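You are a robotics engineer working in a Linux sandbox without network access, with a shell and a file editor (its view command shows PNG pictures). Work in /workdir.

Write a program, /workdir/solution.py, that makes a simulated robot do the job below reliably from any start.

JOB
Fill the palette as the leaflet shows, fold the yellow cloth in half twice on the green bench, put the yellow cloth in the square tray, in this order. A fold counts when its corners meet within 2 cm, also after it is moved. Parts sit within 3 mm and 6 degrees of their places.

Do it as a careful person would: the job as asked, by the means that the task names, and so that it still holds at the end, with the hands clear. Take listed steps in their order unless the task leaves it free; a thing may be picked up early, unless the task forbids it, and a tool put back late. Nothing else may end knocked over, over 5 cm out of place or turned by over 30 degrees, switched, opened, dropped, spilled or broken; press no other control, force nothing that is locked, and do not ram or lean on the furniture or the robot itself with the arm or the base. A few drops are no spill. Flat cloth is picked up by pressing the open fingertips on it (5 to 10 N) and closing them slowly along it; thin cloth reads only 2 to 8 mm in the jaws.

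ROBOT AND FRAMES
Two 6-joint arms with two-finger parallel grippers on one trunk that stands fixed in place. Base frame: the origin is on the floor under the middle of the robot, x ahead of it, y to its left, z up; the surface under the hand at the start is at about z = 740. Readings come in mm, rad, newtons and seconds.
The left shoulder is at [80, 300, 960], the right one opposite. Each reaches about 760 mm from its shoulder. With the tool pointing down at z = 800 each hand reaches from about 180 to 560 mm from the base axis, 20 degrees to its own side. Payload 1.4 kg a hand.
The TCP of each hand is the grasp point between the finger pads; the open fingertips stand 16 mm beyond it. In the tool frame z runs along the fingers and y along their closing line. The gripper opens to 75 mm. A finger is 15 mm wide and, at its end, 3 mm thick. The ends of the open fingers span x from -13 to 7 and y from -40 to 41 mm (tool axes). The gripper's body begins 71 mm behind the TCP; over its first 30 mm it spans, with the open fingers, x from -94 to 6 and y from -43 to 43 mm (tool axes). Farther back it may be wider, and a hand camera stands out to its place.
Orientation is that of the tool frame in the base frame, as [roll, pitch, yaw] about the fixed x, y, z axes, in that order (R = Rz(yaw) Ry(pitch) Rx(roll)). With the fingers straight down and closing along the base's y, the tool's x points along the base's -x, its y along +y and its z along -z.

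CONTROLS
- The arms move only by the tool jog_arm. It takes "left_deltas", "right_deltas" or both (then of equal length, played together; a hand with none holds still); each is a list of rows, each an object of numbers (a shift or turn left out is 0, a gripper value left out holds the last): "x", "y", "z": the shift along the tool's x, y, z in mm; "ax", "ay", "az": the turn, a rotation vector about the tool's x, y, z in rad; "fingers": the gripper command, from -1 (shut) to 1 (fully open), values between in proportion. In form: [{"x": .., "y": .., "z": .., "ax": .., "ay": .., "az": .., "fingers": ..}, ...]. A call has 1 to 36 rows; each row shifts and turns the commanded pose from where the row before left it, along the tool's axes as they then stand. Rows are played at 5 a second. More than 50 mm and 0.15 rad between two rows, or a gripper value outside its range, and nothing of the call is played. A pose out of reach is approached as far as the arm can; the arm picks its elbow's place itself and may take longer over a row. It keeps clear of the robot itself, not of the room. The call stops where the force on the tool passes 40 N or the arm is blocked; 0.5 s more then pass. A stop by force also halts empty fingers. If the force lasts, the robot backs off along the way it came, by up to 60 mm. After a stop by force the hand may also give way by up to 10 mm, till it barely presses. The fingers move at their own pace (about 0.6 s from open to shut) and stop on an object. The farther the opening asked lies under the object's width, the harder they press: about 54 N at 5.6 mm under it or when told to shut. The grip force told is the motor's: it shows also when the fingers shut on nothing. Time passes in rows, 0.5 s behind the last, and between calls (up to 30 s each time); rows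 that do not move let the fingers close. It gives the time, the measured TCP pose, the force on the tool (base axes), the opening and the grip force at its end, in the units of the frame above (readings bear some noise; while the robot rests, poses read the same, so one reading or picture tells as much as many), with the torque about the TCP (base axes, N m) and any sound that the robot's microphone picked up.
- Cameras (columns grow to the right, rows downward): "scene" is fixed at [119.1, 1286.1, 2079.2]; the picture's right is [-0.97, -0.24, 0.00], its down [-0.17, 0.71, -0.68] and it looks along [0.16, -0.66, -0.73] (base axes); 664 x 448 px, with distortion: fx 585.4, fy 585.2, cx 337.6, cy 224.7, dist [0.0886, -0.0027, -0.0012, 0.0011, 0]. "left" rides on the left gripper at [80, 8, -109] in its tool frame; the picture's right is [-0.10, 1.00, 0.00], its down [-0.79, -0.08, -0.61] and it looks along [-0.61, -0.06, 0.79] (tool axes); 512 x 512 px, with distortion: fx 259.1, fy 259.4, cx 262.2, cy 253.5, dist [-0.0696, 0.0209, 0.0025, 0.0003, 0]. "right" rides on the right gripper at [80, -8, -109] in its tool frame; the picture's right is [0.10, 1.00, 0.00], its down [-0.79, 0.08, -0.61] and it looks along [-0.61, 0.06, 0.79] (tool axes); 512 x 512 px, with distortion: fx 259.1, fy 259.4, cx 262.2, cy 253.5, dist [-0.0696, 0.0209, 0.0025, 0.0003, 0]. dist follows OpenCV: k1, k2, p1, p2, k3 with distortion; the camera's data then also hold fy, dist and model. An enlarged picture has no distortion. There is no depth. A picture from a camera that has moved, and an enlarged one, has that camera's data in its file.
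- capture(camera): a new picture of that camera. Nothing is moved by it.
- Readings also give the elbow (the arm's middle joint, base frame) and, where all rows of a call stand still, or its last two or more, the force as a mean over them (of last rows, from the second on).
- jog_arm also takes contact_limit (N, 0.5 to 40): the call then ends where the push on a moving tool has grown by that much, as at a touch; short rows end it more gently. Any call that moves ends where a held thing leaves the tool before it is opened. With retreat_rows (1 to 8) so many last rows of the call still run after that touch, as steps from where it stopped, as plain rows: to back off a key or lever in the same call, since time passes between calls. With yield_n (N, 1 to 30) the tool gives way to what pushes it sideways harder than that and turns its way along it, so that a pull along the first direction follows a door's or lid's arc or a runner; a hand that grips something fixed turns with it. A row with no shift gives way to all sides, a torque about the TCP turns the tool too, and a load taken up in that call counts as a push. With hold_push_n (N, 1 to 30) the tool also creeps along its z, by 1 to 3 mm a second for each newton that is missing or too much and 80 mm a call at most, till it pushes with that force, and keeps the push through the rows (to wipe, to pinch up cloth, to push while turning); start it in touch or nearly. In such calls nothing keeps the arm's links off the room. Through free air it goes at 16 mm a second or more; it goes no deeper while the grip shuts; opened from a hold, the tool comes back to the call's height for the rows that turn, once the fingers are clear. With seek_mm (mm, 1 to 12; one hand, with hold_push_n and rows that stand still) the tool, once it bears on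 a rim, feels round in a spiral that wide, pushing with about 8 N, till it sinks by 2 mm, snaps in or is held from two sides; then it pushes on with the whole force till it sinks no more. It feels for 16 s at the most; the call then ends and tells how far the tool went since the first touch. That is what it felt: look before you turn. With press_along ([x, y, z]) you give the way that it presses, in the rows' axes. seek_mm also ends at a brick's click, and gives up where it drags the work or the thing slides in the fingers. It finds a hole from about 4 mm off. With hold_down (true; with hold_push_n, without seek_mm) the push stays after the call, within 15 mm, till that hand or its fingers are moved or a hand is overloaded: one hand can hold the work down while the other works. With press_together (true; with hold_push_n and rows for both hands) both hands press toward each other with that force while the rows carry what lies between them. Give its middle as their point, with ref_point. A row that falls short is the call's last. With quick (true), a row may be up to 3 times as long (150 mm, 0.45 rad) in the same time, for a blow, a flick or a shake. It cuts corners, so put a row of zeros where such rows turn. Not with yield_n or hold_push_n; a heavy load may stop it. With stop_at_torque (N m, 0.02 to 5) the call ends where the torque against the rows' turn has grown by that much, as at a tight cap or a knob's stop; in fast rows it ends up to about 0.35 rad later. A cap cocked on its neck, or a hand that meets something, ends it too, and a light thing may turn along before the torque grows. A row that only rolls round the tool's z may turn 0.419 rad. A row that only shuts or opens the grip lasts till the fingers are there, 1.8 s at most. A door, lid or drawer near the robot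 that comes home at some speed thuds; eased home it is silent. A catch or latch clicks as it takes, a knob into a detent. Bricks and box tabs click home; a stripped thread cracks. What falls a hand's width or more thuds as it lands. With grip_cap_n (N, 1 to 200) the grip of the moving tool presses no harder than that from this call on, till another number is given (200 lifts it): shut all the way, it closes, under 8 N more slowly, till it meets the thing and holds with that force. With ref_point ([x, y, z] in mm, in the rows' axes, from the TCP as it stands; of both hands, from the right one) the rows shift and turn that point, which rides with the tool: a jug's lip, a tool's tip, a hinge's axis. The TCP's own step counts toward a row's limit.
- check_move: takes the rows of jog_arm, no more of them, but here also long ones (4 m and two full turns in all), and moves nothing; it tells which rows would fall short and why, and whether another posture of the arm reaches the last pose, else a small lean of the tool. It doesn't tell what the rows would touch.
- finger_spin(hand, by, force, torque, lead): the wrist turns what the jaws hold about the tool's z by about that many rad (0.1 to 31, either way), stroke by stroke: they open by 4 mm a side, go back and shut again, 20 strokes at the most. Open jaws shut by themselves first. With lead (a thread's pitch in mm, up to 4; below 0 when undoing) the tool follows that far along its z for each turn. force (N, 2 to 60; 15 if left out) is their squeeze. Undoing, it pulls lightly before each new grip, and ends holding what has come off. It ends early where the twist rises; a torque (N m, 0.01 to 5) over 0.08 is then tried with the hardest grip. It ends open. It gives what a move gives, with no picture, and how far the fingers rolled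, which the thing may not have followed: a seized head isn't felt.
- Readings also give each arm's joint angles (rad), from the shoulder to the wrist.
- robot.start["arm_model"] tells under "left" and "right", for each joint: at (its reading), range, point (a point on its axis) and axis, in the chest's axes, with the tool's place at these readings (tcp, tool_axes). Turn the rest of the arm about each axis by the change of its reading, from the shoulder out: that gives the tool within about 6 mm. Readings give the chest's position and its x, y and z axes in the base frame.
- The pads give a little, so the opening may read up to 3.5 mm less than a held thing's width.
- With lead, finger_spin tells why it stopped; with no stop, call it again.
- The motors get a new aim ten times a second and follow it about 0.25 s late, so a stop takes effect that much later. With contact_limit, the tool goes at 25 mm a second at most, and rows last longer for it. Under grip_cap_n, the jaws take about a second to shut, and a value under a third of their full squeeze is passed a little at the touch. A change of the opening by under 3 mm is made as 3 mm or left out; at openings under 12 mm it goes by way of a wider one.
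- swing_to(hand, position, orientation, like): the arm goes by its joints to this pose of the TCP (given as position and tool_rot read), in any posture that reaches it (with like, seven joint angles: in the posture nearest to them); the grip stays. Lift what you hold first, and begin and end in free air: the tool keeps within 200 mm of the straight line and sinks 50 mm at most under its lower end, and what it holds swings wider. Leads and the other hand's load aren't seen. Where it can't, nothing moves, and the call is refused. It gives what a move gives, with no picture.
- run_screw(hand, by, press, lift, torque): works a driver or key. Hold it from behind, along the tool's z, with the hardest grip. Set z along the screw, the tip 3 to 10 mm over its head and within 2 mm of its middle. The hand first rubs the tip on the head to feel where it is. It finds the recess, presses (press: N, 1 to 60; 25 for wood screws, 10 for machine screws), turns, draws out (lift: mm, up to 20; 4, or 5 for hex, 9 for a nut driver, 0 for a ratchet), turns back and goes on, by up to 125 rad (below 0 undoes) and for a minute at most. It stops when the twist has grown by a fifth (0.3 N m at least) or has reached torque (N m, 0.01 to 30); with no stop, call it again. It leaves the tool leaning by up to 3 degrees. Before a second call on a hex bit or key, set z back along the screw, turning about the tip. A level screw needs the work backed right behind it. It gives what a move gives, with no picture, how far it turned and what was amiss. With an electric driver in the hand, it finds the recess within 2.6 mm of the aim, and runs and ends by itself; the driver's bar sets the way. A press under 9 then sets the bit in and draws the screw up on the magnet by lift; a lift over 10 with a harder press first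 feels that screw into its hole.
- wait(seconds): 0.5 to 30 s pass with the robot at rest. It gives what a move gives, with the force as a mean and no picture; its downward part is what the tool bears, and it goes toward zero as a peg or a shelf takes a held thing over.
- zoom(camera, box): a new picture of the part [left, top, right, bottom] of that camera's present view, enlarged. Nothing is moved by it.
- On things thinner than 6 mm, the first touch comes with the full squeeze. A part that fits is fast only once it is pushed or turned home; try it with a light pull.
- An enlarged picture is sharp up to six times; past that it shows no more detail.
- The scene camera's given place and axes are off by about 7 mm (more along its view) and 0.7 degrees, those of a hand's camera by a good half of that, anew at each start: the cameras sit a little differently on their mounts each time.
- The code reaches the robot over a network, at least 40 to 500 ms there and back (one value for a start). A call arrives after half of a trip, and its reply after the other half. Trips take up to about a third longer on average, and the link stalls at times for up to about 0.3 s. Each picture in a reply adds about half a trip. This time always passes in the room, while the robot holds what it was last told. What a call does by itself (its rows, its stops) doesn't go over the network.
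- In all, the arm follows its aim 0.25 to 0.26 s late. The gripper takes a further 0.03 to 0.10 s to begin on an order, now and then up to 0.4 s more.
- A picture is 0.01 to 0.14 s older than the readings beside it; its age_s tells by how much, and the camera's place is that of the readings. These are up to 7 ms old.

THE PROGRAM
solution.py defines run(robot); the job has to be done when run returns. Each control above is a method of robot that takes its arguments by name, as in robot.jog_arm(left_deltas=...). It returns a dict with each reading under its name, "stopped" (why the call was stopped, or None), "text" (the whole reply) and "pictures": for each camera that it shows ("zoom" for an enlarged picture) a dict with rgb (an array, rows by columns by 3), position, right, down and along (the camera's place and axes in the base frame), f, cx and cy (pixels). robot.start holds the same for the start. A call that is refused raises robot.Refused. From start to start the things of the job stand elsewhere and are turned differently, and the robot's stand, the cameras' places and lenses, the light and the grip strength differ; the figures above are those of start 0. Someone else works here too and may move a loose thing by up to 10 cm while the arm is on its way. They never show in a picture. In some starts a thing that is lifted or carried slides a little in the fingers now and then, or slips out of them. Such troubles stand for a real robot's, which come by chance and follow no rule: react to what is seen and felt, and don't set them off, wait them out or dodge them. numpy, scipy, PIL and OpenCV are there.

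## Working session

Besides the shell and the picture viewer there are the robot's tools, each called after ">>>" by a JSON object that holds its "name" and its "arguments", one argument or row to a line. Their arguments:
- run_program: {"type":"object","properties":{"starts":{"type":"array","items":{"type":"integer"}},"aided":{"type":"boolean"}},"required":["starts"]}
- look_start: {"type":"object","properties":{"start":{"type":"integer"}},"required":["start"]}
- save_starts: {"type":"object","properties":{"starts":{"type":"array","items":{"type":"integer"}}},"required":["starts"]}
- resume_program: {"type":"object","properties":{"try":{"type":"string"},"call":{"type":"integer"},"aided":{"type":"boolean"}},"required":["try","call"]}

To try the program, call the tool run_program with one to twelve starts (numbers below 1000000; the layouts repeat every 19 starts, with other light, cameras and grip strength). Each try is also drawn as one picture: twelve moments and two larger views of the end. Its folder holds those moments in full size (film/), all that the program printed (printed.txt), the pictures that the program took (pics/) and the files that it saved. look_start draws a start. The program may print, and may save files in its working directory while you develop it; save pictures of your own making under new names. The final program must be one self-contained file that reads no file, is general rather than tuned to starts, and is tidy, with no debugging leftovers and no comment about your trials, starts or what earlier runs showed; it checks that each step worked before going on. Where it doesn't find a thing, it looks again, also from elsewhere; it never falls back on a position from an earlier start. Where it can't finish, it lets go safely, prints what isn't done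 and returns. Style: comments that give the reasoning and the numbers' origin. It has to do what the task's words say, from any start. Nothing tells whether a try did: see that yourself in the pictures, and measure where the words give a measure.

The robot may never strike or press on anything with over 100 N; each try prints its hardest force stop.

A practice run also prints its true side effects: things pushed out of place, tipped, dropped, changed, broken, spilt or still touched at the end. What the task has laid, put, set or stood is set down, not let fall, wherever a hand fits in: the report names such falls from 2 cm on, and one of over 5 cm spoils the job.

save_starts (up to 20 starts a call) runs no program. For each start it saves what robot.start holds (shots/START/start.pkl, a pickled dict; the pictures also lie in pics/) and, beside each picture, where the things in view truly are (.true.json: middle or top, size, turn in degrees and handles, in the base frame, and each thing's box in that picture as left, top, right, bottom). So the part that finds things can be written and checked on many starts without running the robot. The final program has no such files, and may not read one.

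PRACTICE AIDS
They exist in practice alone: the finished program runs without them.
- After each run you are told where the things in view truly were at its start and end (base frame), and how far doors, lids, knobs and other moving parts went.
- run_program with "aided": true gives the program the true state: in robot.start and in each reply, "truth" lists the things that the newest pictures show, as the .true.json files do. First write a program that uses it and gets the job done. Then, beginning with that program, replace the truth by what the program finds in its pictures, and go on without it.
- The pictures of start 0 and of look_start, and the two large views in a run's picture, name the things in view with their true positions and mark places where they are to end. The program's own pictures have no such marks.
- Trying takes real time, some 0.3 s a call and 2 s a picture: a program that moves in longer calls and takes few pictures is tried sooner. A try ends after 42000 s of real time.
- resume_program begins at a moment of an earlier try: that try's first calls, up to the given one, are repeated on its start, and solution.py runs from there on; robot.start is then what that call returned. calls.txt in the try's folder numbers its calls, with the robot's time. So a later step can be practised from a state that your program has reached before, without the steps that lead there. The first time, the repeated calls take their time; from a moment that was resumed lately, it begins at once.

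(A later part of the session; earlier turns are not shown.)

```bash
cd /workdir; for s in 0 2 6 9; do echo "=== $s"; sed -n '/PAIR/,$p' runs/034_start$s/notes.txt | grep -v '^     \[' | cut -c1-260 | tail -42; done
```

```text
=== 0
  half 125 154
  laid [[247, 185, 742], [284, -124, 741], [532, -108, 780], [543, 154, 758]] d [252 263 298 311 380 411] 0.84 789.0
SEEN [[247, 184, 742], [284, -124, 741], [591, -93, 750], [560, 196, 741]] d [291 309 310 313 423 442] 0.97 760.0
  area 1.00 True [315.  322.5 315.  322.5] call 112 log 22 t 147.8
NEAR True
PAIR 0 -1 [(True, 1.0, 0, 2), (True, 1.0, 1, 3)]
  sight left True [248.4 183.8 740. ] [-2.3 -2.   0. ] true [-1.4  0.2  2. ] log 22
  call 122 jog_arm stopped in row 10 (left hand): the held thing left the tool; the commanded pose is now the measured one [('stopped in row 10 (left hand)', 'the held thing left the tool; the commanded pose is now the measured one')]
  pinch left slid [10.8 -0.   2.8] w 2.4 2.4 lean 0.0 yaw -84 held [18.1  1.3  6.9]
  sight right True [ 282.5 -125.8  740. ] [-1.2  9.   0. ] true [-1.5  6.8  1. ] log 23
  pinch right slid [10.   4.2 -0.2] w 2.4 2.4 lean 0.07 yaw 96 held [30.1  7.2 12.5]
  hang [[285, 175, 1060], [277, -122, 1050], [245, -123, 771], [264, 184, 774]] d [281 287 297 308 412 417] 0.13 1067.0
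  half 131 131
  back [[435, 177, 858], [429, -123, 851], [286, -127, 742], [291, 181, 752]] d [179 180 300 308 348 358] 0.58 866.0
  near [[342, 171, 822], [339, -130, 817], [286, -127, 742], [291, 181, 752]] d [ 87  92 301 308 314 321] 0.47 832.0
   hem [(array([290.7, 179.1, 753.4]), array([-0.3, -1.9,  1.4])), (array([ 287.3, -127.3,  745.6]), array([ 1.3, -0.3,  3.6]))] log 26
  over [[320, 172, 771], [311, -130, 766], [286, -127, 743], [291, 182, 752]] d [ 34  36 302 302 309 313] 0.47 781.0
   tips [array([320.3, 154.6, 763.7]), array([ 318. , -103.6,  764.6])]
DROPPED [[281, 172, 755], [286, -129, 743], [286, -127, 741], [288, 183, 747]] d [  3  15 299 301 310 312] 0.47 766.0
  patting [[281, 168, 761], [286, -128, 744], [286, -127, 741], [288, 182, 753]] d [  3  18 296 297 309 310] 0.47 766.0
SEEN [[266, 163, 746], [286, -129, 743], [286, -127, 741], [286, 184, 752]] d [  3  30 291 293 311 313] 0.48 759.0
  area 0.49 True [324.2 153.7 324.2 153.7] call 173 log 34 t 223.1
FOLD1 [[266, 163, 746], [286, -129, 743], [286, -127, 741], [286, 184, 752]] d [  3  30 291 293 311 313] 0.48 759.0
  rim left corner [ 284.7 -129.3  740. ] [ 1.4 11.6  0. ] rim [ 317.  -135.1  740. ] log 34
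  PLOUGH 40 slid [5.3 2.4 6.3] w 2.4 lean 0.2 0.04 [[-10, -14, 0], [12, -16, -2], [8, -7, 0], [-4, -13, 0]] held [[59, 268, 32], [25, -25, 13], [29, -14, 13], [32, 290, 34]]
  lifted [[256, 149, 746], [302, -120, 764], [293, -119, 744], [282, 171, 752]] d [ 22  35 271 273 290 292] 0.48 767.0
  rim right corner [ 418.3 -133.1  740. ] [-18.7   0.9   0. ] rim [ 396.2 -132.7  740. ] log 35
  PLOUGH 38 slid [-3.8 16.9  1.8] w 2.4 lean 0.3 0.04 [[3, 5, 0], [2, 0, 2], [3, 0, -3], [7, 2, 0]] held [[108, 257, 91], [93, -10, 18], [92, -13, 44], [80, 276, 79]]
  lifted [[259, 154, 746], [304, -119, 766], [296, -119, 741], [289, 173, 752]] d [ 26  36 276 277 292 293] 0.45 768.0
   pred [266.6 156.1 740. ]
  up [[259, 154, 746], [302, -98, 807], [317, -132, 745], [289, 173, 752]] d [ 36  72 263 277 292 306] 0.44 816.0
  close [[259, 154, 746], [288, 78, 825], [320, -3, 774], [289, 173, 752]] d [ 36 101 113 120 171 180] 0.29 825.0
   lower [266.6 156.1 740. ] seen [260.6 153.3 741.5] log 37
   flap [33, 46]
  over [[259, 155, 746], [275, 101, 782], [299, 31, 774], [289, 173, 752]] d [ 35  67  74  79 133 144] 0.28 784.0
   tips [array([298.6, 118. , 764. ]), array([369.9, 108. , 764.7])]
  open [[255, 154, 744], [253, 137, 768], [301, 33, 777], [287, 174, 748]] d [ 29  38  54 115 134 145] 0.29 780.0
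  free [[255, 155, 744], [251, 141, 751], [293, 41, 775], [287, 174, 749]] d [ 16  38  49 111 124 136] 0.29 777.0
FOLD2 [[255, 155, 744], [251, 141, 751], [293, 41, 775], [287, 174, 749]] d [ 16  38  49 111 124 136] 0.29 777.0
SEEN [[255, 155, 744], [251, 141, 751], [293, 41, 775], [287, 174, 749]] d [ 16  38  49 111 124 136] 0.29 777.0
  area 0.30 True [174.4 180.3 174.4 180.3] call 227 log 45 t 294.8
  square True
=== 2
  pinch right slid [8.4 2.9 1.5] w 2.3 2.3 lean 0.14 yaw 91 held [23.1  7.9 14.7]
  hang [[281, 187, 1047], [270, -122, 1048], [266, -131, 765], [274, 168, 765]] d [283 283 299 309 405 425] 0.1 1064.0
  half 134 133
  back [[431, 189, 847], [424, -123, 849], [274, -130, 742], [281, 169, 761]] d [174 184 300 312 337 371] 0.59 864.0
  near [[320, 176, 813], [325, -135, 814], [271, -131, 742], [282, 169, 761]] d [ 65  90 301 311 312 319] 0.48 830.0
   hem [(array([289.5, 176.1, 769.3]), array([7.5, 7.1, 8.3])), (array([ 270.6, -128.2,  733.5]), array([-0.4,  2.8, -8.5]))] log 26
  back [[430, 189, 848], [425, -123, 849], [277, -133, 742], [279, 168, 761]] d [176 183 302 312 337 372] 0.59 864.0
  near [[316, 175, 814], [329, -136, 816], [276, -133, 742], [279, 168, 761]] d [ 65  91 302 311 313 319] 0.48 831.0
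   hem [(array([284.9, 173.5, 766.6]), array([5.9, 5.5, 5.6])), (array([ 277.1, -131.9,  738. ]), array([ 1.1,  1.1, -4. ]))] log 30
  over [[309, 180, 768], [299, -133, 772], [276, -133, 742], [280, 168, 761]] d [ 32  38 302 302 313 316] 0.47 787.0
   tips [array([313.4, 152.8, 770. ]), array([ 307.4, -112.1,  773. ])]
DROPPED [[295, 177, 747], [277, -134, 742], [275, -133, 741], [275, 173, 756]] d [  2  22 306 307 311 312] 0.47 768.0
  patting [[295, 176, 747], [277, -134, 742], [275, -133, 741], [276, 172, 757]] d [  2  22 305 306 310 311] 0.47 769.0
SEEN [[295, 176, 747], [277, -134, 742], [275, -133, 741], [275, 172, 756]] d [  2  22 305 306 310 311] 0.47 769.0
  area 0.49 True [322.4 151.8 322.4 151.8] call 171 log 38 t 242.2
FOLD1 [[295, 176, 747], [277, -134, 742], [275, -133, 741], [275, 172, 756]] d [  2  22 305 306 310 311] 0.47 769.0
  rim left corner [ 278.6 -136.8  740. ] [-0.7  6.4  0. ] rim [ 323.9 -140.8  740. ] log 38
  PLOUGH 40 slid [ 7.8 -1.1  8.2] w 2.5 lean 0.3 0.05 [[-7, -21, -2], [13, -20, 0], [9, -14, 0], [-6, -13, -4]] held [[37, 283, 33], [42, -24, 5], [48, -17, 5], [52, 288, 21]]
  lifted [[288, 156, 745], [313, -128, 767], [285, -132, 750], [268, 159, 751]] d [ 21  33 286 288 291 291] 0.44 774.0
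  rim right corner [ 416.6 -143.1  740. ] [-14.3  -7.9   0. ] rim [ 394.5 -141.7  740. ] log 39
  PLOUGH 38 slid [-2.3 13.6  2.3] w 4.2 lean 0.3 0.05 [[7, -2, 0], [0, 0, 0], [0, 0, 0], [8, 0, 0]] held [[70, 268, 84], [84, -6, 16], [105, -11, 41], [89, 275, 86]]
  lifted [[295, 155, 745], [313, -128, 765], [284, -131, 748], [276, 161, 751]] d [ 21  34 284 286 292 292] 0.42 773.0
   pred [277.8 146.7 747.5]
  up [[294, 155, 745], [312, -106, 808], [292, -141, 760], [275, 160, 751]] d [ 21  63 269 275 296 302] 0.4 815.0
  close [[288, 153, 745], [296, 70, 824], [292, 64, 757], [269, 155, 752]] d [ 20  67  90  94 115 115] 0.26 828.0
   lower [277.8 146.7 747.5] seen [271.4 153.8 747.5] log 41
   flap [24, 33]
  over [[288, 153, 746], [290, 121, 794], [285, 83, 760], [267, 157, 746]] d [21 51 58 64 71 77] 0.24 794.0
   tips [array([323.6, 129.2, 763.8]), array([388.3, 123.7, 765.9])]
  open [[288, 153, 745], [286, 143, 791], [285, 83, 760], [267, 157, 746]] d [21 47 51 68 72 77] 0.24 791.0
  free [[288, 153, 744], [290, 161, 774], [285, 83, 760], [267, 158, 742]] d [22 31 40 72 79 79] 0.24 782.0
FOLD2 [[288, 153, 744], [290, 161, 774], [285, 83, 760], [267, 158, 742]] d [22 31 40 72 79 79] 0.24 782.0
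SEEN [[288, 153, 744], [290, 161, 774], [285, 83, 760], [267, 158, 742]] d [22 31 40 72 79 79] 0.24 782.0
  area 0.25 True [164.4 156.2 164.4 156.2] call 224 log 49 t 325.4
  square True
  rim right corner [375.7  15.  740. ] [0. 0. 0.] rim [374.5  20.5 740. ] log 49
  PLOUGH 46 slid [ 1.3 23.2  2.7] w 7.6 lean 0.0 0.21 [[5, 11, -1], [5, 11, -1], [2, 13, 1], [6, 12, -1]] held [[57, 115, 38], [54, 128, 9], [77, 54, 8], [76, 124, 42]]
  lifted [[294, 165, 743], [298, 172, 773], [287, 96, 761], [274, 171, 741]] d [21 31 40 72 78 79] 0.21 776.0
  wall [[330, -109, 743], [333, -101, 771], [298, -170, 765], [314, -96, 741]] d [21 29 36 72 78 79] 0.19 825.0
  laid [[318, -242, 751], [330, -242, 777], [303, -310, 763], [315, -230, 752]] d [12 29 32 71 74 82] 0.21 790.0
   tips [ 368.1 -375.2  763.5] tray [ 367. -315.  745.] [363.0, -311.0, 755.0] w 3.4
TRAY [[318, -241, 751], [329, -242, 777], [302, -310, 763], [314, -229, 751]] d [13 28 33 72 74 83] 0.24 779.0
=== 6
  hang [[307, 188, 759], [343, -102, 757], [334, -124, 1056], [326, 181, 1069]] d [292 300 305 311 422 432] 0.08 1069.0
  half 139 154
  laid [[287, 199, 741], [292, -110, 741], [565, -123, 781], [559, 181, 793]] d [276 278 304 309 398 427] 0.88 793.0
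SEEN [[287, 199, 741], [292, -110, 741], [603, -117, 748], [602, 191, 747]] d [308 309 311 315 432 447] 0.98 750.0
  area 1.02 True [315.6 318.8 315.6 318.8] call 98 log 22 t 127.9
NEAR True
PAIR 0 -1 [(True, 1.0, 0, 5), (True, 1.0, 1, 1)]
  sight left True [290.9 201.2 740. ] [-3.6 -2.8  0. ] true [-3.9 -2.2  1. ] log 22
  pinch left slid [11.  -1.3  2.3] w 2.2 2.2 lean 0.0 yaw -90 held [19.1 -0.2  8.4]
  sight right True [ 292.5 -110.3  740. ] [-5.6  9.8  0. ] true [-6.5  5.3  1. ] log 23
  pinch right slid [ 9.1  3.7 -0.4] w 2.2 2.2 lean 0.07 yaw 90 held [30.1  5.7 12.6]
  hang [[282, 178, 1057], [274, -123, 1046], [248, -124, 765], [263, 185, 771]] d [282 287 301 309 413 421] 0.13 1065.0
  half 132 132
  back [[434, 179, 855], [428, -123, 851], [277, -128, 741], [279, 181, 741]] d [187 192 302 309 356 363] 0.55 866.0
  near [[335, 176, 822], [331, -126, 817], [277, -128, 741], [279, 181, 741]] d [ 93  99 302 309 320 321] 0.46 832.0
   hem [(array([278.3, 180.6, 741.3]), array([-0.7, -0.4,  0.3])), (array([ 277.2, -125.7,  739.3]), array([ 0.2,  2.3, -1.7]))] log 26
  over [[309, 175, 785], [303, -129, 781], [277, -128, 741], [279, 181, 741]] d [ 48  54 304 308 309 313] 0.46 796.0
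   tips [array([310. , 156.4, 779.8]), array([ 309.6, -102.7,  780.2])]
DROPPED [[252, 171, 741], [267, -132, 741], [276, -128, 741], [279, 181, 741]] d [ 10  29 300 303 309 313] 0.51 757.0
  patting [[250, 172, 741], [267, -132, 741], [276, -128, 741], [279, 181, 741]] d [ 10  30 301 304 309 313] 0.51 757.0
SEEN [[250, 172, 741], [267, -132, 741], [276, -128, 741], [279, 181, 741]] d [ 10  30 301 304 309 313] 0.52 757.0
  area 0.53 True [323.9 168.3 323.9 168.3] call 153 log 34 t 207.9
FOLD1 [[250, 172, 741], [267, -132, 741], [276, -128, 741], [279, 181, 741]] d [ 10  30 301 304 309 313] 0.52 757.0
  rim left corner [ 268.2 -132.1  740. ] [1.1 8.9 0. ] rim [ 300.4 -136.1  740. ] log 34
  PLOUGH 40 slid [2.4 1.5 6.6] w 2.2 lean 0.1 0.05 [[-8, -16, 0], [4, -2, 2], [6, -6, 0], [-3, -10, 0]] held [[51, 277, 43], [32, -12, 15], [22, -12, 18], [16, 290, 48]]
  lifted [[242, 156, 741], [276, -114, 764], [279, -127, 741], [276, 170, 741]] d [ 27  37 273 285 285 297] 0.52 766.0
  rim right corner [ 416.6 -136.5  740. ] [-18.6  -3.2   0. ] rim [ 394.6 -136.7  740. ] log 35
  PLOUGH 38 slid [-1.9 18.  -2.3] w 2.6 lean 0.3 0.05 [[7, 0, 0], [-1, 0, 0], [-1, 0, 0], [7, -1, 0]] held [[115, 261, 101], [120, 0, 29], [111, -17, 46], [82, 273, 92]]
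  lifted [[249, 156, 741], [275, -113, 764], [279, -128, 741], [283, 169, 741]] d [ 28  36 271 283 286 297] 0.49 771.0
   pred [251.7 154.3 740. ]
  up [[249, 156, 741], [267, -87, 792], [307, -133, 741], [283, 169, 741]] d [ 36  79 249 262 295 303] 0.46 822.0
  close [[249, 155, 741], [259, 85, 809], [340, -1, 759], [283, 169, 741]] d [ 37  98 111 128 180 181] 0.29 825.0
   lower [251.7 154.3 740. ] seen [250.5 156.3 741.5] log 37
   flap [29, 40]
  over [[249, 156, 741], [254, 121, 771], [320, 33, 761], [283, 169, 741]] d [ 36  46  64 110 142 143] 0.28 788.0
   tips [array([286.9, 125.9, 763. ]), array([376.4, 116.7, 764.5])]
  open [[248, 156, 741], [249, 153, 771], [318, 33, 758], [283, 169, 741]] d [ 30  37  48 139 141 143] 0.28 781.0
  free [[248, 155, 741], [249, 163, 751], [318, 33, 758], [283, 169, 741]] d [ 13  36  38 141 142 147] 0.29 775.0
FOLD2 [[248, 155, 741], [249, 163, 751], [318, 33, 758], [283, 169, 741]] d [ 13  36  38 141 142 147] 0.29 775.0
SEEN [[248, 155, 741], [249, 163, 751], [318, 33, 758], [283, 169, 741]] d [ 13  36  38 141 142 147] 0.29 775.0
  area 0.30 True [171.5 177.  171.5 177. ] call 211 log 45 t 298.0
  square True
=== 9
  half 136 154
  laid [[280, 187, 741], [304, -122, 741], [569, -119, 782], [573, 168, 761]] d [268 288 294 310 396 423] 0.89 787.0
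SEEN [[280, 187, 741], [304, -122, 741], [605, -114, 751], [595, 189, 741]] d [301 303 310 315 426 443] 0.98 754.0
  area 1.02 True [316.2 319.2 316.2 319.2] call 107 log 22 t 144.2
NEAR True
PAIR 0 -1 [(True, 1.0, 0, 4), (True, 1.0, 1, 2)]
  sight left True [283.9 186.7 740. ] [-3.5 -0.2  0. ] true [-3.9  0.3  1. ] log 22
  call 116 jog_arm stopped in row 10 (left hand): the held thing left the tool; the commanded pose is now the measured one [('stopped in row 10 (left hand)', 'the held thing left the tool; the commanded pose is now the measured one')]
  pinch left slid [ 9.1 -0.5  4. ] w 2.2 2.2 lean 0.0 yaw -86 held [21.4 -0.3 11.2]
  sight right True [ 304.7 -121.1  740. ] [-5.7  6.3  0. ] true [-7.7  6.1  1. ] log 23
  pinch right slid [2.6 1.  1.9] w 2.2 2.2 lean 0.07 yaw 94 held [25.7  6.9 14. ]
  hang [[281, 181, 1054], [276, -122, 1051], [242, -130, 771], [286, 170, 772]] d [282 282 303 303 404 422] 0.13 1066.0
  half 130 132
  back [[434, 182, 852], [428, -122, 847], [281, -125, 741], [300, 181, 757]] d [164 181 304 307 341 361] 0.58 862.0
  near [[345, 175, 819], [331, -127, 814], [279, -125, 741], [300, 181, 758]] d [ 76  90 302 307 315 317] 0.48 829.0
   hem [(array([300.9, 182.4, 757.8]), array([ 0.9,  1.4, -0.2])), (array([ 280.3, -124.2,  740.3]), array([ 1.3,  0.8, -0.7]))] log 26
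  over [[329, 179, 766], [303, -125, 762], [279, -125, 741], [300, 180, 758]] d [ 30  32 305 305 306 309] 0.48 777.0
   tips [array([328.1, 157.3, 763. ]), array([ 310.7, -102.2,  763.4])]
DROPPED [[281, 177, 752], [286, -126, 745], [279, -125, 741], [296, 185, 751]] d [  8  17 302 303 311 311] 0.49 761.0
  patting [[277, 178, 751], [276, -116, 747], [277, -123, 741], [295, 186, 750]] d [  9  20 294 301 303 310] 0.49 758.0
SEEN [[274, 177, 749], [276, -119, 742], [277, -123, 741], [294, 186, 749]] d [  4  22 296 300 306 310] 0.49 758.0
  area 0.51 True [322.9 160.7 322.9 160.7] call 162 log 34 t 215.2
FOLD1 [[274, 177, 749], [276, -119, 742], [277, -123, 741], [294, 186, 749]] d [  4  22 296 300 306 310] 0.49 758.0
  rim left corner [ 279.5 -123.5  740. ] [ 1.4 11.6  0. ] rim [ 324.5 -132.   740. ] log 34
  PLOUGH 40 slid [ 6.7 -0.9  7.6] w 2.8 lean 0.2 0.01 [[-17, -24, -5], [17, -23, -1], [7, -10, 2], [-1, -13, 5]] held [[76, 271, 25], [39, -23, 11], [47, -13, 8], [39, 291, 26]]
  lifted [[257, 153, 744], [299, -111, 774], [286, -127, 747], [293, 173, 754]] d [ 34  42 269 282 285 300] 0.48 774.0
  rim right corner [ 426.1 -137.9  740. ] [-12.8  -4.    0. ] rim [ 404.1 -135.1  740. ] log 35
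  PLOUGH 38 slid [-0.7 13.2  2.5] w 8.4 lean 0.3 0.01 [[1, 1, 1], [0, 0, 0], [2, -1, -3], [1, -1, 0]] held [[128, 258, 100], [109, 2, 19], [111, -19, 47], [96, 278, 83]]
  lifted [[259, 154, 744], [299, -110, 774], [288, -129, 744], [294, 173, 754]] d [ 37  41 269 284 284 302] 0.46 774.0
   pred [277.  157.7 743.2]
  up [[258, 154, 746], [295, -87, 805], [310, -135, 746], [294, 173, 754]] d [ 41  78 251 265 294 309] 0.45 808.0
  close [[256, 145, 746], [285, 98, 811], [318, 1, 775], [290, 168, 754]] d [ 42  85  90 109 159 171] 0.3 822.0
   lower [277.  157.7 743.2] seen [257.6 143.4 743.2] log 37
   flap [45, 55]
  over [[256, 145, 747], [269, 101, 780], [320, -9, 771], [290, 168, 754]] d [ 42  57  75 122 168 180] 0.3 780.0
   tips [array([309.4,  96.4, 764.6]), array([382.6,  91.8, 762.4])]
  open [[256, 144, 748], [259, 134, 759], [321, -11, 768], [290, 168, 754]] d [ 15  42  46 158 169 182] 0.3 784.0
  free [[256, 144, 748], [253, 134, 751], [321, -12, 768], [290, 168, 754]] d [ 11  42  50 162 170 183] 0.3 776.0
FOLD2 [[256, 144, 748], [253, 134, 751], [321, -12, 768], [290, 168, 754]] d [ 11  42  50 162 170 183] 0.3 776.0
SEEN [[256, 144, 748], [253, 134, 751], [321, -12, 768], [290, 168, 754]] d [ 11  42  50 162 170 183] 0.3 776.0
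  area 0.32 True [212.3 178.3 212.3 178.3] call 218 log 45 t 291.4
  square False
```

```bash
cd /workdir && for r in 033 034; do for s in 0 2 6 9 10 13 14 19 21 28 4 7 1 3 5 8 12 15 16 17 22; do [ -f runs/${r}_start$s/notes.txt ] && { echo "== $r $s"; grep -E "^FOLD1|PLOUGH|rim left" runs/${r}_start$s/notes.txt | head -5 | cut -c1-215; }; done; done
```

```text
== 033 0
FOLD1 [[290, 174, 751], [267, -129, 745], [260, -132, 742], [306, 176, 741]] d [  8  19 304 308 308 311] 0.48 760.0
  rim left corner [ 257.1 -133.2  740. ] [-2.3  6.1  0. ] rim [ 286.9 -136.8  740. ] log 34
  PLOUGH 40 slid [3.8 7.7 5.8] w 3.1 lean 0.1 -0.07 [[-11, -13, -2], [5, 9, 13], [15, 12, 14], [-5, -11, 0]] held [[34, 272, 45], [18, -4, 1], [16, -4, 3], [14, 277, 56]]
  PLOUGH 38 slid [-3.1 17.9  0.6] w 2.8 lean 0.3 -0.07 [[6, -1, -1], [0, 0, 0], [0, 0, 0], [5, -3, 0]] held [[105, 251, 88], [111, 6, 32], [109, 4, 31], [83, 253, 89]]
  PLOUGH 44 slid [-4.1 18.9  1. ] w 2.4 lean 0.3 -0.07 [[1, -1, 0], [0, 0, 0], [0, 0, 0], [0, 0, 0]] held [[103, 241, 91], [110, -2, 32], [108, -4, 31], [82, 244, 91]]
== 033 2
FOLD1 [[316, 178, 752], [310, -127, 751], [292, -133, 744], [303, 173, 757]] d [ 15  20 300 305 306 312] 0.5 766.0
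  rim left corner [ 294.  -135.6  740. ] [ 2.6 -0.4  0. ] rim [ 324.  -136.2  740. ] log 38
  PLOUGH 40 slid [5.1 6.5 7. ] w 4.8 lean 0.2 -0.04 [[-8, -9, 2], [4, 8, 11], [16, -1, -3], [-3, -8, 0]] held [[40, 282, 35], [12, -2, -2], [22, -19, 14], [47, 278, 30]]
  PLOUGH 38 slid [-0.6 13.4 -0.5] w 2.7 lean 0.3 -0.04 [[6, -4, 0], [0, 1, 0], [0, 0, -1], [6, -3, 0]] held [[104, 274, 83], [102, 27, 24], [104, -2, 27], [113, 271, 82]]
  PLOUGH 44 slid [-2.6 16.5 -0.5] w 3.4 lean 0.3 -0.04 [[6, -3, 1], [0, 0, 0], [0, 0, 0], [6, -3, 0]] held [[93, 267, 80], [97, 23, 24], [101, -6, 27], [102, 264, 81]]
== 033 6
FOLD1 [[291, 171, 749], [276, -130, 746], [267, -137, 741], [341, 163, 741]] d [ 12  51 300 301 309 309] 0.49 765.0
  rim left corner [ 267.4 -137.6  740. ] [1.4 0.2 0. ] rim [ 309.3 -140.1  740. ] log 34
  PLOUGH 40 slid [4.  7.4 6.5] w 4.0 lean 0.15 -0.07 [[-5, -11, -4], [5, -5, 3], [12, 14, 8], [-3, -9, 0]] held [[55, 273, 43], [31, -18, 6], [35, -6, 7], [4, 270, 55]]
  PLOUGH 38 slid [-2.  17.8 -2.6] w 2.6 lean 0.3 -0.07 [[8, -4, 3], [0, 0, 0], [0, 0, 0], [5, -5, 0]] held [[102, 263, 91], [107, 1, 13], [110, 0, 36], [55, 258, 79]]
  PLOUGH 44 slid [-4.  17.9 -2.6] w 2.9 lean 0.3 -0.07 [[9, -1, 6], [0, 0, 0], [0, -1, 0], [1, -1, 0]] held [[99, 261, 80], [108, -2, 14], [112, -3, 36], [57, 254, 75]]
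== 033 9
FOLD1 [[281, 175, 746], [283, -136, 744], [267, -139, 741], [295, 174, 741]] d [ 15  17 310 311 314 314] 0.49 760.0
  rim left corner [ 269.4 -139.2  740. ] [0.2 3.8 0. ] rim [ 299.4 -141.9  740. ] log 34
  PLOUGH 40 slid [2.9 3.9 7.2] w 3.1 lean 0.15 -0.01 [[-15, -16, -3], [19, 7, 24], [17, 8, 22], [-3, -16, 0]] held [[48, 278, 56], [-1, -1, -5], [16, -4, -3], [22, 277, 62]]
  PLOUGH 38 slid [-2.3  8.2  2.7] w 2.5 lean 0.3 -0.01 [[5, -5, -1], [0, 0, 0], [0, 0, 0], [6, -5, 0]] held [[107, 278, 106], [84, 34, 24], [103, 30, 31], [80, 278, 98]]
  PLOUGH 44 slid [-5.7  7.1  2.6] w 5.3 lean 0.3 -0.01 [[8, -5, -1], [0, 0, 0], [0, 0, 0], [9, -6, 0]] held [[91, 273, 100], [76, 34, 22], [94, 30, 29], [63, 272, 91]]
== 033 10
FOLD1 [[308, 172, 748], [288, -138, 749], [269, -140, 741], [299, 162, 760]] d [ 18  21 300 304 311 315] 0.5 763.0
  rim left corner [ 273.6 -141.8  740. ] [0.2 2.6 0. ] rim [ 315.3 -146.6  740. ] log 40
  PLOUGH 40 slid [5.5 7.5 5.2] w 2.8 lean 0.2 -0.08 [[-5, -13, 0], [34, 9, 15], [27, 17, 19], [-6, -11, -1]] held [[47, 279, 38], [-3, -1, -2], [23, 1, -3], [54, 272, 24]]
  rim left corner [ 282.1 -145.9  740. ] [ 8.6 -4.   0. ] rim [ 324.  -149.2  740. ] log 41
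  PLOUGH 46 slid [5.2 5.6 5.3] w 3.6 lean 0.25 -0.08 [[-2, -6, 0], [5, -14, -2], [16, -8, -11], [-3, -5, 0]] held [[58, 274, 27], [30, -23, -16], [39, -26, 4], [65, 268, 13]]
== 033 14
FOLD1 [[333, 207, 752], [294, -99, 746], [279, -104, 741], [325, 198, 753]] d [ 12  17 299 306 309 316] 0.47 782.0
  rim left corner [ 283.4 -107.4  740. ] [4.4 0.2 0. ] rim [ 313.4 -109.1  740. ] log 38
  PLOUGH 40 slid [1.7 2.3 5.8] w 3.4 lean 0.0 -0.06 [[-13, -15, -4], [1, 11, -3], [11, 9, 11], [-13, -11, -2]] held [[13, 281, 56], [22, 3, 19], [26, -2, 9], [21, 276, 52]]
  PLOUGH 38 slid [-0.3  6.1 -1.2] w 3.4 lean 0.3 -0.06 [[12, -7, 1], [0, 0, 0], [1, 1, 0], [12, -6, 0]] held [[73, 278, 83], [101, 13, 41], [109, 20, 34], [80, 274, 83]]
  PLOUGH 44 slid [ 5.1 14.7 -0.9] w 4.2 lean 0.0 -0.16 [[-7, -10, 0], [-10, -10, 0], [-8, -9, 2], [-6, -11, 0]] held [[65, 94, 35], [73, 122, 22], [73, 104, 22], [68, 84, 33]]
== 033 19
FOLD1 [[291, 168, 751], [290, -140, 747], [275, -139, 741], [299, 170, 741]] d [ 13  16 308 308 310 310] 0.51 762.0
  rim left corner [ 278.8 -138.6  740. ] [ 1.4 11.6  0. ] rim [ 308.7 -144.2  740. ] log 34
  PLOUGH 40 slid [2.8 0.5 6.5] w 8.7 lean 0.2 -0.01 [[-10, -10, -3], [-2, -6, 5], [10, -12, 0], [-6, -7, 0]] held [[42, 285, 34], [22, -16, 4], [27, -22, 13], [32, 290, 44]]
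  PLOUGH 38 slid [-1.6 17.8 -0. ] w 4.2 lean 0.3 -0.01 [[6, 0, 0], [0, 0, 0], [0, 0, 0], [4, -1, 0]] held [[97, 270, 89], [98, 3, 20], [111, -3, 32], [85, 273, 93]]
  PLOUGH 44 slid [ 5.1 26.7 -0.7] w 11.8 lean 0.0 0.0 [[-8, 1, 0], [-8, 2, 0], [-6, 3, -1], [-8, 2, 0]] held [[100, 100, 33], [97, 119, 23], [97, 85, 20], [87, 108, 35]]
== 033 21
FOLD1 [[298, 176, 747], [288, -134, 748], [269, -139, 741], [289, 167, 759]] d [ 17  21 301 307 310 316] 0.5 763.0
  rim left corner [ 271.2 -141.7  740. ] [-0.4  0.2  0. ] rim [ 313.1 -144.   740. ] log 34
  PLOUGH 40 slid [5.4 6.9 7.3] w 2.9 lean 0.2 -0.04 [[-4, -13, 1], [9, 5, 24], [37, 11, 24], [-7, -13, 0]] held [[45, 282, 41], [16, -3, -13], [9, -3, -4], [54, 274, 26]]
  PLOUGH 38 slid [ 0.5 16.  -0.6] w 3.1 lean 0.3 -0.04 [[8, -3, 0], [0, 0, 0], [0, 0, 0], [8, -2, 0]] held [[84, 271, 85], [83, 40, 24], [83, 24, 15], [99, 264, 77]]
  PLOUGH 44 slid [ 4.6 25.9 -0.6] w 9.1 lean 0.0 0.0 [[-20, -15, -1], [-30, -10, 0], [-23, -10, 2], [-19, -14, -1]] held [[109, 81, 28], [96, 120, 31], [94, 103, 23], [109, 77, 30]]
== 033 28
FOLD1 [[288, 172, 745], [278, -137, 747], [267, -144, 741], [275, 171, 742]] d [ 13  14 308 309 315 317] 0.51 759.0
  rim left corner [ 269.3 -144.4  740. ] [0.2 1.4 0. ] rim [ 311.3 -145.5  740. ] log 34
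  PLOUGH 40 slid [ 8.2 -3.1 12.6] w 2.4 lean 0.2 -0.02 [[-15, -25, 2], [17, -18, 13], [19, -11, 0], [-7, -19, -1]] held [[60, 277, 42], [22, -19, 0], [35, -22, 17], [67, 282, 47]]
  rim left corner [ 263.5 -144.2  740. ] [-5.8  0.2  0. ] rim [ 305.5 -143.4  740. ] log 35
  PLOUGH 46 slid [3.3 1.1 7.4] w 3.5 lean 0.15 -0.02 [[1, 0, 0], [12, 3, 18], [19, 6, 21], [1, 0, 0]] held [[48, 268, 45], [27, -5, -10], [28, -11, -4], [54, 272, 51]]
== 033 4
FOLD1 [[316, 111, 769], [287, -184, 748], [282, -187, 747], [301, 120, 741]] d [  6  33 297 301 304 308] 0.51 769.0
  rim left corner [ 289.5 -192.4  740. ] [5.9 1.7 0. ] rim [ 331.3 -197.   740. ] log 51
  PLOUGH 40 slid [14.4 -7.1  8.8] w 2.5 lean 0.45 -0.36 [[-8, -37, -2], [29, -25, 23], [38, -21, 18], [-3, -35, 0]] held [[122, 235, -37], [11, -24, -19], [11, -22, -11], [146, 239, -20]]
  rim left corner [ 297.8 -192.2  740. ] [8.3 0.3 0. ] rim [ 339.1 -204.5  740. ] log 52
  PLOUGH 46 slid [13.4 -7.2  8.6] w 4.2 lean 0.55 -0.21 [[0, -2, 0], [13, -20, 0], [24, -20, 16], [1, -2, 0]] held [[90, 253, -30], [44, -4, -17], [15, -21, -23], [114, 259, -14]]
== 033 7
== 033 12
== 034 0
FOLD1 [[266, 163, 746], [286, -129, 743], [286, -127, 741], [286, 184, 752]] d [  3  30 291 293 311 313] 0.48 759.0
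  rim left corner [ 284.7 -129.3  740. ] [ 1.4 11.6  0. ] rim [ 317.  -135.1  740. ] log 34
  PLOUGH 40 slid [5.3 2.4 6.3] w 2.4 lean 0.2 0.04 [[-10, -14, 0], [12, -16, -2], [8, -7, 0], [-4, -13, 0]] held [[59, 268, 32], [25, -25, 13], [29, -14, 13], [32, 290, 34]]
  PLOUGH 38 slid [-3.8 16.9  1.8] w 2.4 lean 0.3 0.04 [[3, 5, 0], [2, 0, 2], [3, 0, -3], [7, 2, 0]] held [[108, 257, 91], [93, -10, 18], [92, -13, 44], [80, 276, 79]]
== 034 2
FOLD1 [[295, 176, 747], [277, -134, 742], [275, -133, 741], [275, 172, 756]] d [  2  22 305 306 310 311] 0.47 769.0
  rim left corner [ 278.6 -136.8  740. ] [-0.7  6.4  0. ] rim [ 323.9 -140.8  740. ] log 38
  PLOUGH 40 slid [ 7.8 -1.1  8.2] w 2.5 lean 0.3 0.05 [[-7, -21, -2], [13, -20, 0], [9, -14, 0], [-6, -13, -4]] held [[37, 283, 33], [42, -24, 5], [48, -17, 5], [52, 288, 21]]
  PLOUGH 38 slid [-2.3 13.6  2.3] w 4.2 lean 0.3 0.05 [[7, -2, 0], [0, 0, 0], [0, 0, 0], [8, 0, 0]] held [[70, 268, 84], [84, -6, 16], [105, -11, 41], [89, 275, 86]]
  PLOUGH 46 slid [ 1.3 23.2  2.7] w 7.6 lean 0.0 0.21 [[5, 11, -1], [5, 11, -1], [2, 13, 1], [6, 12, -1]] held [[57, 115, 38], [54, 128, 9], [77, 54, 8], [76, 124, 42]]
== 034 6
FOLD1 [[250, 172, 741], [267, -132, 741], [276, -128, 741], [279, 181, 741]] d [ 10  30 301 304 309 313] 0.52 757.0
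  rim left corner [ 268.2 -132.1  740. ] [1.1 8.9 0. ] rim [ 300.4 -136.1  740. ] log 34
  PLOUGH 40 slid [2.4 1.5 6.6] w 2.2 lean 0.1 0.05 [[-8, -16, 0], [4, -2, 2], [6, -6, 0], [-3, -10, 0]] held [[51, 277, 43], [32, -12, 15], [22, -12, 18], [16, 290, 48]]
  PLOUGH 38 slid [-1.9 18.  -2.3] w 2.6 lean 0.3 0.05 [[7, 0, 0], [-1, 0, 0], [-1, 0, 0], [7, -1, 0]] held [[115, 261, 101], [120, 0, 29], [111, -17, 46], [82, 273, 92]]
== 034 9
FOLD1 [[274, 177, 749], [276, -119, 742], [277, -123, 741], [294, 186, 749]] d [  4  22 296 300 306 310] 0.49 758.0
  rim left corner [ 279.5 -123.5  740. ] [ 1.4 11.6  0. ] rim [ 324.5 -132.   740. ] log 34
  PLOUGH 40 slid [ 6.7 -0.9  7.6] w 2.8 lean 0.2 0.01 [[-17, -24, -5], [17, -23, -1], [7, -10, 2], [-1, -13, 5]] held [[76, 271, 25], [39, -23, 11], [47, -13, 8], [39, 291, 26]]
  PLOUGH 38 slid [-0.7 13.2  2.5] w 8.4 lean 0.3 0.01 [[1, 1, 1], [0, 0, 0], [2, -1, -3], [1, -1, 0]] held [[128, 258, 100], [109, 2, 19], [111, -19, 47], [96, 278, 83]]
== 034 10
== 034 13
FOLD1 [[253, 201, 742], [263, -101, 741], [280, -106, 744], [280, 207, 741]] d [ 18  28 302 308 308 313] 0.52 756.0
  rim left corner [ 263.7 -102.6  740. ] [-0.4 14.6  0. ] rim [ 308.9 -108.8  740. ] log 50
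  PLOUGH 40 slid [2.1 6.8 2.4] w 3.3 lean 0.0 0.03 [[-4, -11, 0], [29, -5, 30], [20, 16, 18], [-5, -12, 0]] held [[54, 277, 50], [20, -13, -14], [11, 0, -3], [28, 281, 51]]
  PLOUGH 38 slid [-4.6 16.3 -0.2] w 3.3 lean 0.3 0.03 [[5, 1, 2], [0, 1, 0], [0, 0, 0], [6, -1, 0]] held [[102, 264, 94], [91, 21, 9], [82, 20, 26], [75, 266, 88]]
  PLOUGH 46 slid [ 4.3 29.3  1.3] w 7.7 lean 0.0 0.07 [[-19, -14, -2], [-23, -19, 0], [-18, -14, -2], [-16, -5, 0]] held [[98, 89, 30], [111, 102, 27], [88, 89, 27], [71, 93, 35]]
== 034 14
== 034 19
FOLD1 [[255, 162, 742], [272, -143, 741], [281, -137, 741], [283, 170, 753]] d [ 11  31 300 305 307 313] 0.51 758.0
  rim left corner [ 273.8 -142.9  740. ] [2.6 8.  0. ] rim [ 319.  -144.3  740. ] log 34
  PLOUGH 40 slid [4.  1.8 7. ] w 2.2 lean 0.25 0.06 [[-4, -14, 2], [19, -11, 0], [10, -10, 0], [-2, -12, 0]] held [[64, 278, 30], [33, -24, 11], [32, -17, 11], [32, 287, 30]]
  PLOUGH 38 slid [-2.3 15.6  0.2] w 3.1 lean 0.3 0.06 [[5, 1, 3], [0, 0, 0], [0, 0, -2], [5, -1, 0]] held [[113, 267, 93], [108, -3, 18], [105, -15, 39], [86, 274, 79]]
== 034 21
FOLD1 [[259, 168, 744], [280, -135, 741], [273, -126, 741], [277, 181, 744]] d [ 11  22 294 304 307 316] 0.51 757.0
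  rim left corner [ 284.4 -138.7  740. ] [6.9 6.7 0. ] rim [ 316.8 -143.7  740. ] log 44
  PLOUGH 40 slid [10.8  5.8  8.3] w 1.8 lean 0.25 0.06 [[-1, -4, 0], [16, 1, 15], [4, -8, 0], [-1, -4, 0]] held [[58, 289, 37], [28, -7, -1], [51, -7, 7], [40, 301, 43]]
  PLOUGH 38 slid [-2.7 13.3 -0.6] w 4.2 lean 0.3 0.06 [[4, 0, 0], [0, 0, 0], [0, 0, 2], [5, 0, 0]] held [[100, 274, 94], [101, 18, 18], [117, -7, 50], [80, 286, 90]]
== 034 28
FOLD1 [[252, 165, 742], [273, -143, 742], [277, -140, 741], [269, 170, 741]] d [  5  18 306 309 310 313] 0.51 756.0
  rim left corner [ 275.3 -143.2  740. ] [4.4 7.4 0. ] rim [ 320.5 -144.7  740. ] log 34
  PLOUGH 40 slid [4.6 0.  8.6] w 8.6 lean 0.3 0.07 [[-17, -25, -4], [26, -9, 25], [10, -9, 0], [-3, -12, 0]] held [[81, 273, 29], [19, -17, -11], [39, -16, 9], [51, 289, 37]]
  PLOUGH 38 slid [-0.3 12.2  0.9] w 8.4 lean 0.3 0.07 [[0, -1, 1], [0, 0, 0], [0, 0, 0], [3, -1, 0]] held [[127, 263, 102], [101, 21, 15], [104, -13, 42], [93, 279, 92]]
  PLOUGH 46 slid [ 2.  26.6  0.5] w 9.9 lean 0.0 0.17 [[-9, -12, -2], [-10, -11, 1], [-3, -12, 1], [-12, -7, 0]] held [[113, 99, 35], [105, 97, 21], [103, 66, 13], [78, 120, 37]]
== 034 4
FOLD1 [[270, 113, 768], [261, -189, 741], [279, -192, 741], [274, 120, 741]] d [ 18  28 303 306 309 312] 0.5 768.0
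  rim left corner [ 262.7 -193.7  740. ] [-1.3  2.3  0. ] rim [ 294.7 -200.8  740. ] log 49
  PLOUGH 40 slid [18.2 -2.3  8.8] w 2.5 lean 0.35 -0.75 [[-18, -25, -16], [27, -14, 0], [24, 0, 11], [-2, -24, 0]] held [[232, 160, -61], [19, -27, 12], [12, -7, 6], [229, 178, -44]]
  PLOUGH 38 slid [-0.5 14.  -3.4] w 4.2 lean 0.3 0.0 [[6, -1, -1], [1, 0, 2], [0, 0, 0], [7, -3, 0]] held [[119, 270, 88], [88, -2, 15], [79, 17, 19], [96, 274, 91]]
  PLOUGH 46 slid [ 1.6 24.1 -3.5] w 4.2 lean 0.0 0.07 [[3, 10, -2], [3, 8, -2], [5, 5, -2], [5, 9, -2]] held [[71, 120, 19], [72, 124, 18], [58, 112, 19], [53, 120, 31]]
== 034 7
FOLD1 [[314, 179, 743], [268, -105, 741], [279, -125, 741], [293, 173, 758]] d [ 23  26 280 288 299 306] 0.45 767.0
  rim left corner [ 284. -127.  740.] [12.  7.  0.] rim [ 329.  -129.4  740. ] log 34
  PLOUGH 40 slid [4.2 3.1 6.1] w 2.5 lean 0.1 0.0 [[-2, -13, 0], [33, -26, 0], [28, -10, 0], [-4, -10, 1]] held [[26, 276, 46], [33, -19, 15], [27, -23, 15], [47, 275, 28]]
  PLOUGH 38 slid [-3.5 14.9  3.7] w 3.5 lean 0.3 0.0 [[5, -2, 0], [1, 0, 1], [3, -2, -6], [4, -2, 0]] held [[59, 263, 87], [68, 2, 26], [93, -32, 45], [86, 262, 79]]
  PLOUGH 46 slid [ 1.9 24.5  0.2] w 8.2 lean 0.0 0.09 [[-1, 1, 0], [-5, 1, -8], [2, 0, 0], [-4, 0, -2]] held [[55, 107, 34], [82, 120, 21], [61, 56, 12], [79, 103, 19]]
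```

```bash
cd /workdir && diff src_033/35_bench.py src/35_bench.py; cat exp/tr.py; sed -n '/def plough(/,/def put_in_tray/p' src_033/70_fold.py | head -60
```

```text
148a149,157
> def eased(arm, T):
>     """A stance, leant about its closing line till the arm has room to press and to lift there."""
>     for lean in sorted(np.arange(-6, 7) * 0.05, key=abs):
>         leant = on_tips(tips_of(T), T[:3, :3] @ rot_y(lean))
>         if min(arm.slack(shifted(leant, UP * up)) for up in (-5, 25)) > 0.04:
>             return leant
>     raise Disturbed("a point is out of reach")
> 
> 
170c179
<     down, forward, axis = np.array([-UP, way * (step > 0) * FOLLOW, np.cross(way, UP)]) @ T[:3, :3]
---
>     down, forward, axis = np.array([-UP, way * (step > 0), np.cross(way, UP)]) @ T[:3, :3]
def tilt_of(arm,way):
    y=arm.pose[:3,1]; return np.arcsin(y[2]*np.sign(y@way))/DEG
def pose_for(F,arm,p,way,tilt,yaw=None,lean=None):
    "fingertips at p, closing along way, outer finger lower by tilt degrees"
    c=[(cost if lean is None else abs(np.arcsin(T[:3,2]@level(yaw_of(T)))-lean),T) for cost,T in stances(F.bench,arm,p,heading(way)) if yaw is None or level(yaw_of(T))@level(yaw)>0]
    c=[(k,pitched(T,-way,tilt*DEG)) for k,T in c]
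    return min([(k,T) for k,T in c if arm.slack(shifted(T,UP*40))>0.04],key=lambda x:x[0])[1]
def trial(F,arm,point,way,opening=40,force=9,h=2.0,top=12,steps=(0,),beyond=6,follow=0.0,yaw=None,lean=None,corner=None,drop=True):
    "point: on the rim; h: how much lower the outer finger is kept (mm), up to `top` degrees"
    rig=F.rig; tilt=lambda w:min(top,np.arctan2(h,w+3)/DEG); pos=lambda p:pose_for(F,arm,p,way,tilt(opening),yaw,lean)
    T=pos(point+way*(opening/2-beyond))
    rig.move(arm,above(arm,BENCH+70),above(arm,BENCH+70,T),above(arm,BENCH+42,T),opening=opening)
    view=rig.look(arm,point,170); rim=outermost(view,point,-way,45,8) if beyond is not None else point
    T=pos(point+way*((rim-point)@way+opening/2-beyond)); before=own()
    def rep(tag,pic=True):
        note('   ',tag,'slid',tips_of(arm.pose)-tips_of(T),'tilt %.1f'%tilt_of(arm,way),'w',arm.width,'F',arm.force,(own()-before).astype(int).tolist(),'log',len(LOG))
        if pic: rig.moved=False; rig.look(arm,tips_of(arm.pose),130)
    note('TRIAL',arm.name,point,rim,'open',opening,'force',force,'h',h,'top',top,'follow',follow,'lean',round(np.arccos(-T[2,2]),2),'yaw',round(yaw_of(T)/DEG),'log',len(LOG)-1)
    over=shifted(T,UP*14); rig.move(arm,over,step=20); rig.settle({arm:over},1.5,1)
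    rig.play({arm:[shifted(T,-UP*2)]},step=6,loaded=True)
    down=[float(v) for v in T[:3,:3].T@-UP]; axis=T[:3,:3].T@np.cross(UP,-way); inw=T[:3,:3].T@way
    row=lambda w,turn=0,go=0:dict(zip(('ax','ay','az','x','y','z','fingers'),map(float,[*(axis*turn*DEG),*(inw*go),finger_command(w)])))
    rig.send({arm:[row(opening)]*8},hold_push_n=force,press_along=down); rep('pressed',False)
    w=opening; now=tilt_of(arm,way)
    for to in steps:
        rows=[row(w,tilt(w)-now),row(w)] if w==opening else []; now=tilt(w)
        for v in np.linspace(w,to,int((w-to)/4)+1)[1:]:
            rows.append(row(v,tilt(v)-now,follow*(w-v)/2)); now=tilt(v); w=v
        rig.send({arm:rows+[row(w)]},hold_push_n=force,press_along=down,ref_point=[0.,0.,16.]); rep('shut',to>0)
    arm.opening,arm.aim=0,arm.read; start=at_height(tips_of(arm.pose),BENCH)
    rig.move(arm,above(arm,BENCH+35,shifted(arm.pose,way*5)),step=15); rep('up'); note('    held',[p for p in apply(inverse(arm.pose),own()).astype(int).tolist() if norm(np.array(p))<90])
    if drop:
        rig.move(arm,shifted(arm.pose,-UP*24-way*5),step=12); F.let_go([arm]); report('    after')
    def plough(self, arm, corner, along, way, opening, layers, lean=0.0):
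        """Takes all layers at the cloth's right edge, `along` it from a corner; `way` points into the cloth. Gives the corner as it lay."""
        rig = self.rig
        for _ in range(3):
            T = self.ploughing(arm, corner + along, way, opening, lean)
            rig.move(arm, above(arm, BENCH + 45, T), opening=opening)
            view = rig.look(arm, corner + along, 200); c0 = corner
            if norm(along) > 0:
                corner = outermost(view, corner, -unit(way + unit(along)), 45)
            rim = None if corner is None else outermost(view, corner + along, -way, 40, 8)
            if rim is None:
                raise Disturbed("the cloth isn't where it was")
            corner = at_height(corner, BENCH)
            rim = corner + along + way * ((rim - corner - along) @ way)
            note('  rim', arm.name, 'corner', corner, corner - c0, 'rim', rim, 'log', len(LOG) - 1); before = own()
            T = self.ploughing(arm, rim, way, opening, lean)
            pinch(rig, arm, T, opening, PRESS + 2, level(yaw_of(T) + np.pi / 2), LAYER * layers)
            note('  PLOUGH', opening, 'slid', tips_of(arm.pose) - tips_of(T), 'w', arm.width, 'lean', round(np.arccos(-T[2, 2]), 2), round(yaw_of(T), 2), (own() - before).astype(int).tolist(), 'held', apply(inverse(arm.pose), own()).astype(int).tolist())
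            if arm.width > 1.4 * LAYER * layers:
                return corner
            self.let_go([arm])
            opening += 6
        raise Disturbed("the jaws don't catch the cloth")

    def fold_again(self):
        """Turns the right half of the doubled cloth over onto the left half, like a page."""
        rig, frame = self.rig, self.cloth.frame()
        left, right = rig.arms
        way = unit(frame[2] + frame[3] - frame[0] - frame[1])
        far = np.cross(way, UP)
        lower = self.cloth.corner_near(frame[3], 30)
        lower = frame[3] + UP * 6 if lower is None else lower.point + UP * np.clip(lower.height, 0, 20)
        waiting = self.sideways(right, frame[1] - way * 130 + UP * 110, way, 0, -0.3)
        rig.move_both({left: [above(left), self.sideways(left, frame[0] + way * 60 + far * 30 + UP * 110, way)],
                       right: [above(right), waiting]}, opening=40)
        corner = self.plough(left, frame[0], far * DEV_ALONG, way, 40, 2)
        starts = {left: at_height(tips_of(left.pose), BENCH)}
        # Pitched, the left hand makes room for the right one.
        rig.move(left, shifted(left.pose, UP * 12), self.sideways(left, starts[left] + way * 8 + UP * 30, way, 0.85), step=15)
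        report('  lifted')
        self.plough(right, frame[1], -far * 22, way, 38, 2, -0.3)
        starts[right] = at_height(tips_of(right.pose), BENCH)
        rig.move(right, self.sideways(right, starts[right] + way * 6 + UP * 28, way, -0.1, -0.3), step=15)

        def over(share, up):
            turns = {left: (0.85 + 0.1 * share, 0.0), right: (-0.3 - 0.1 * share, 0.3 * share - 0.2)}
            ends = {arm: at_height(lower, BENCH) - way * HOOK + far * ((start - corner) @ far) for arm, start in starts.items()}
            return {arm: self.sideways(arm, start + share * (ends[arm] - start) + UP * up, way, *turns[arm]) for arm, start in starts.items()}

        def go(*stations, step=22):
            rig.move_both({arm: [over(*station)[arm] for station in stations] for arm in starts}, step=step)
            if min(left.width, right.width) < 1:
                raise Disturbed("the cloth slipped out of a hand")

        # The arc is some 20 mm lower than a circle, which is what the round of the fold takes up.
        go((0.12, 62), (0.3, 95), (0.5, 105), (0.72, 98), (0.85, 74), (0.9, 56))
        seen = outermost(rig.look(left, lower, 220), lower, unit(way - far), 50)
        report('  close'); note('   lower', lower, 'seen', seen, 'log', len(LOG) - 1)
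        lower = lower if seen is None else seen
        go((0.96, 38), (1, 20), step=12)
```

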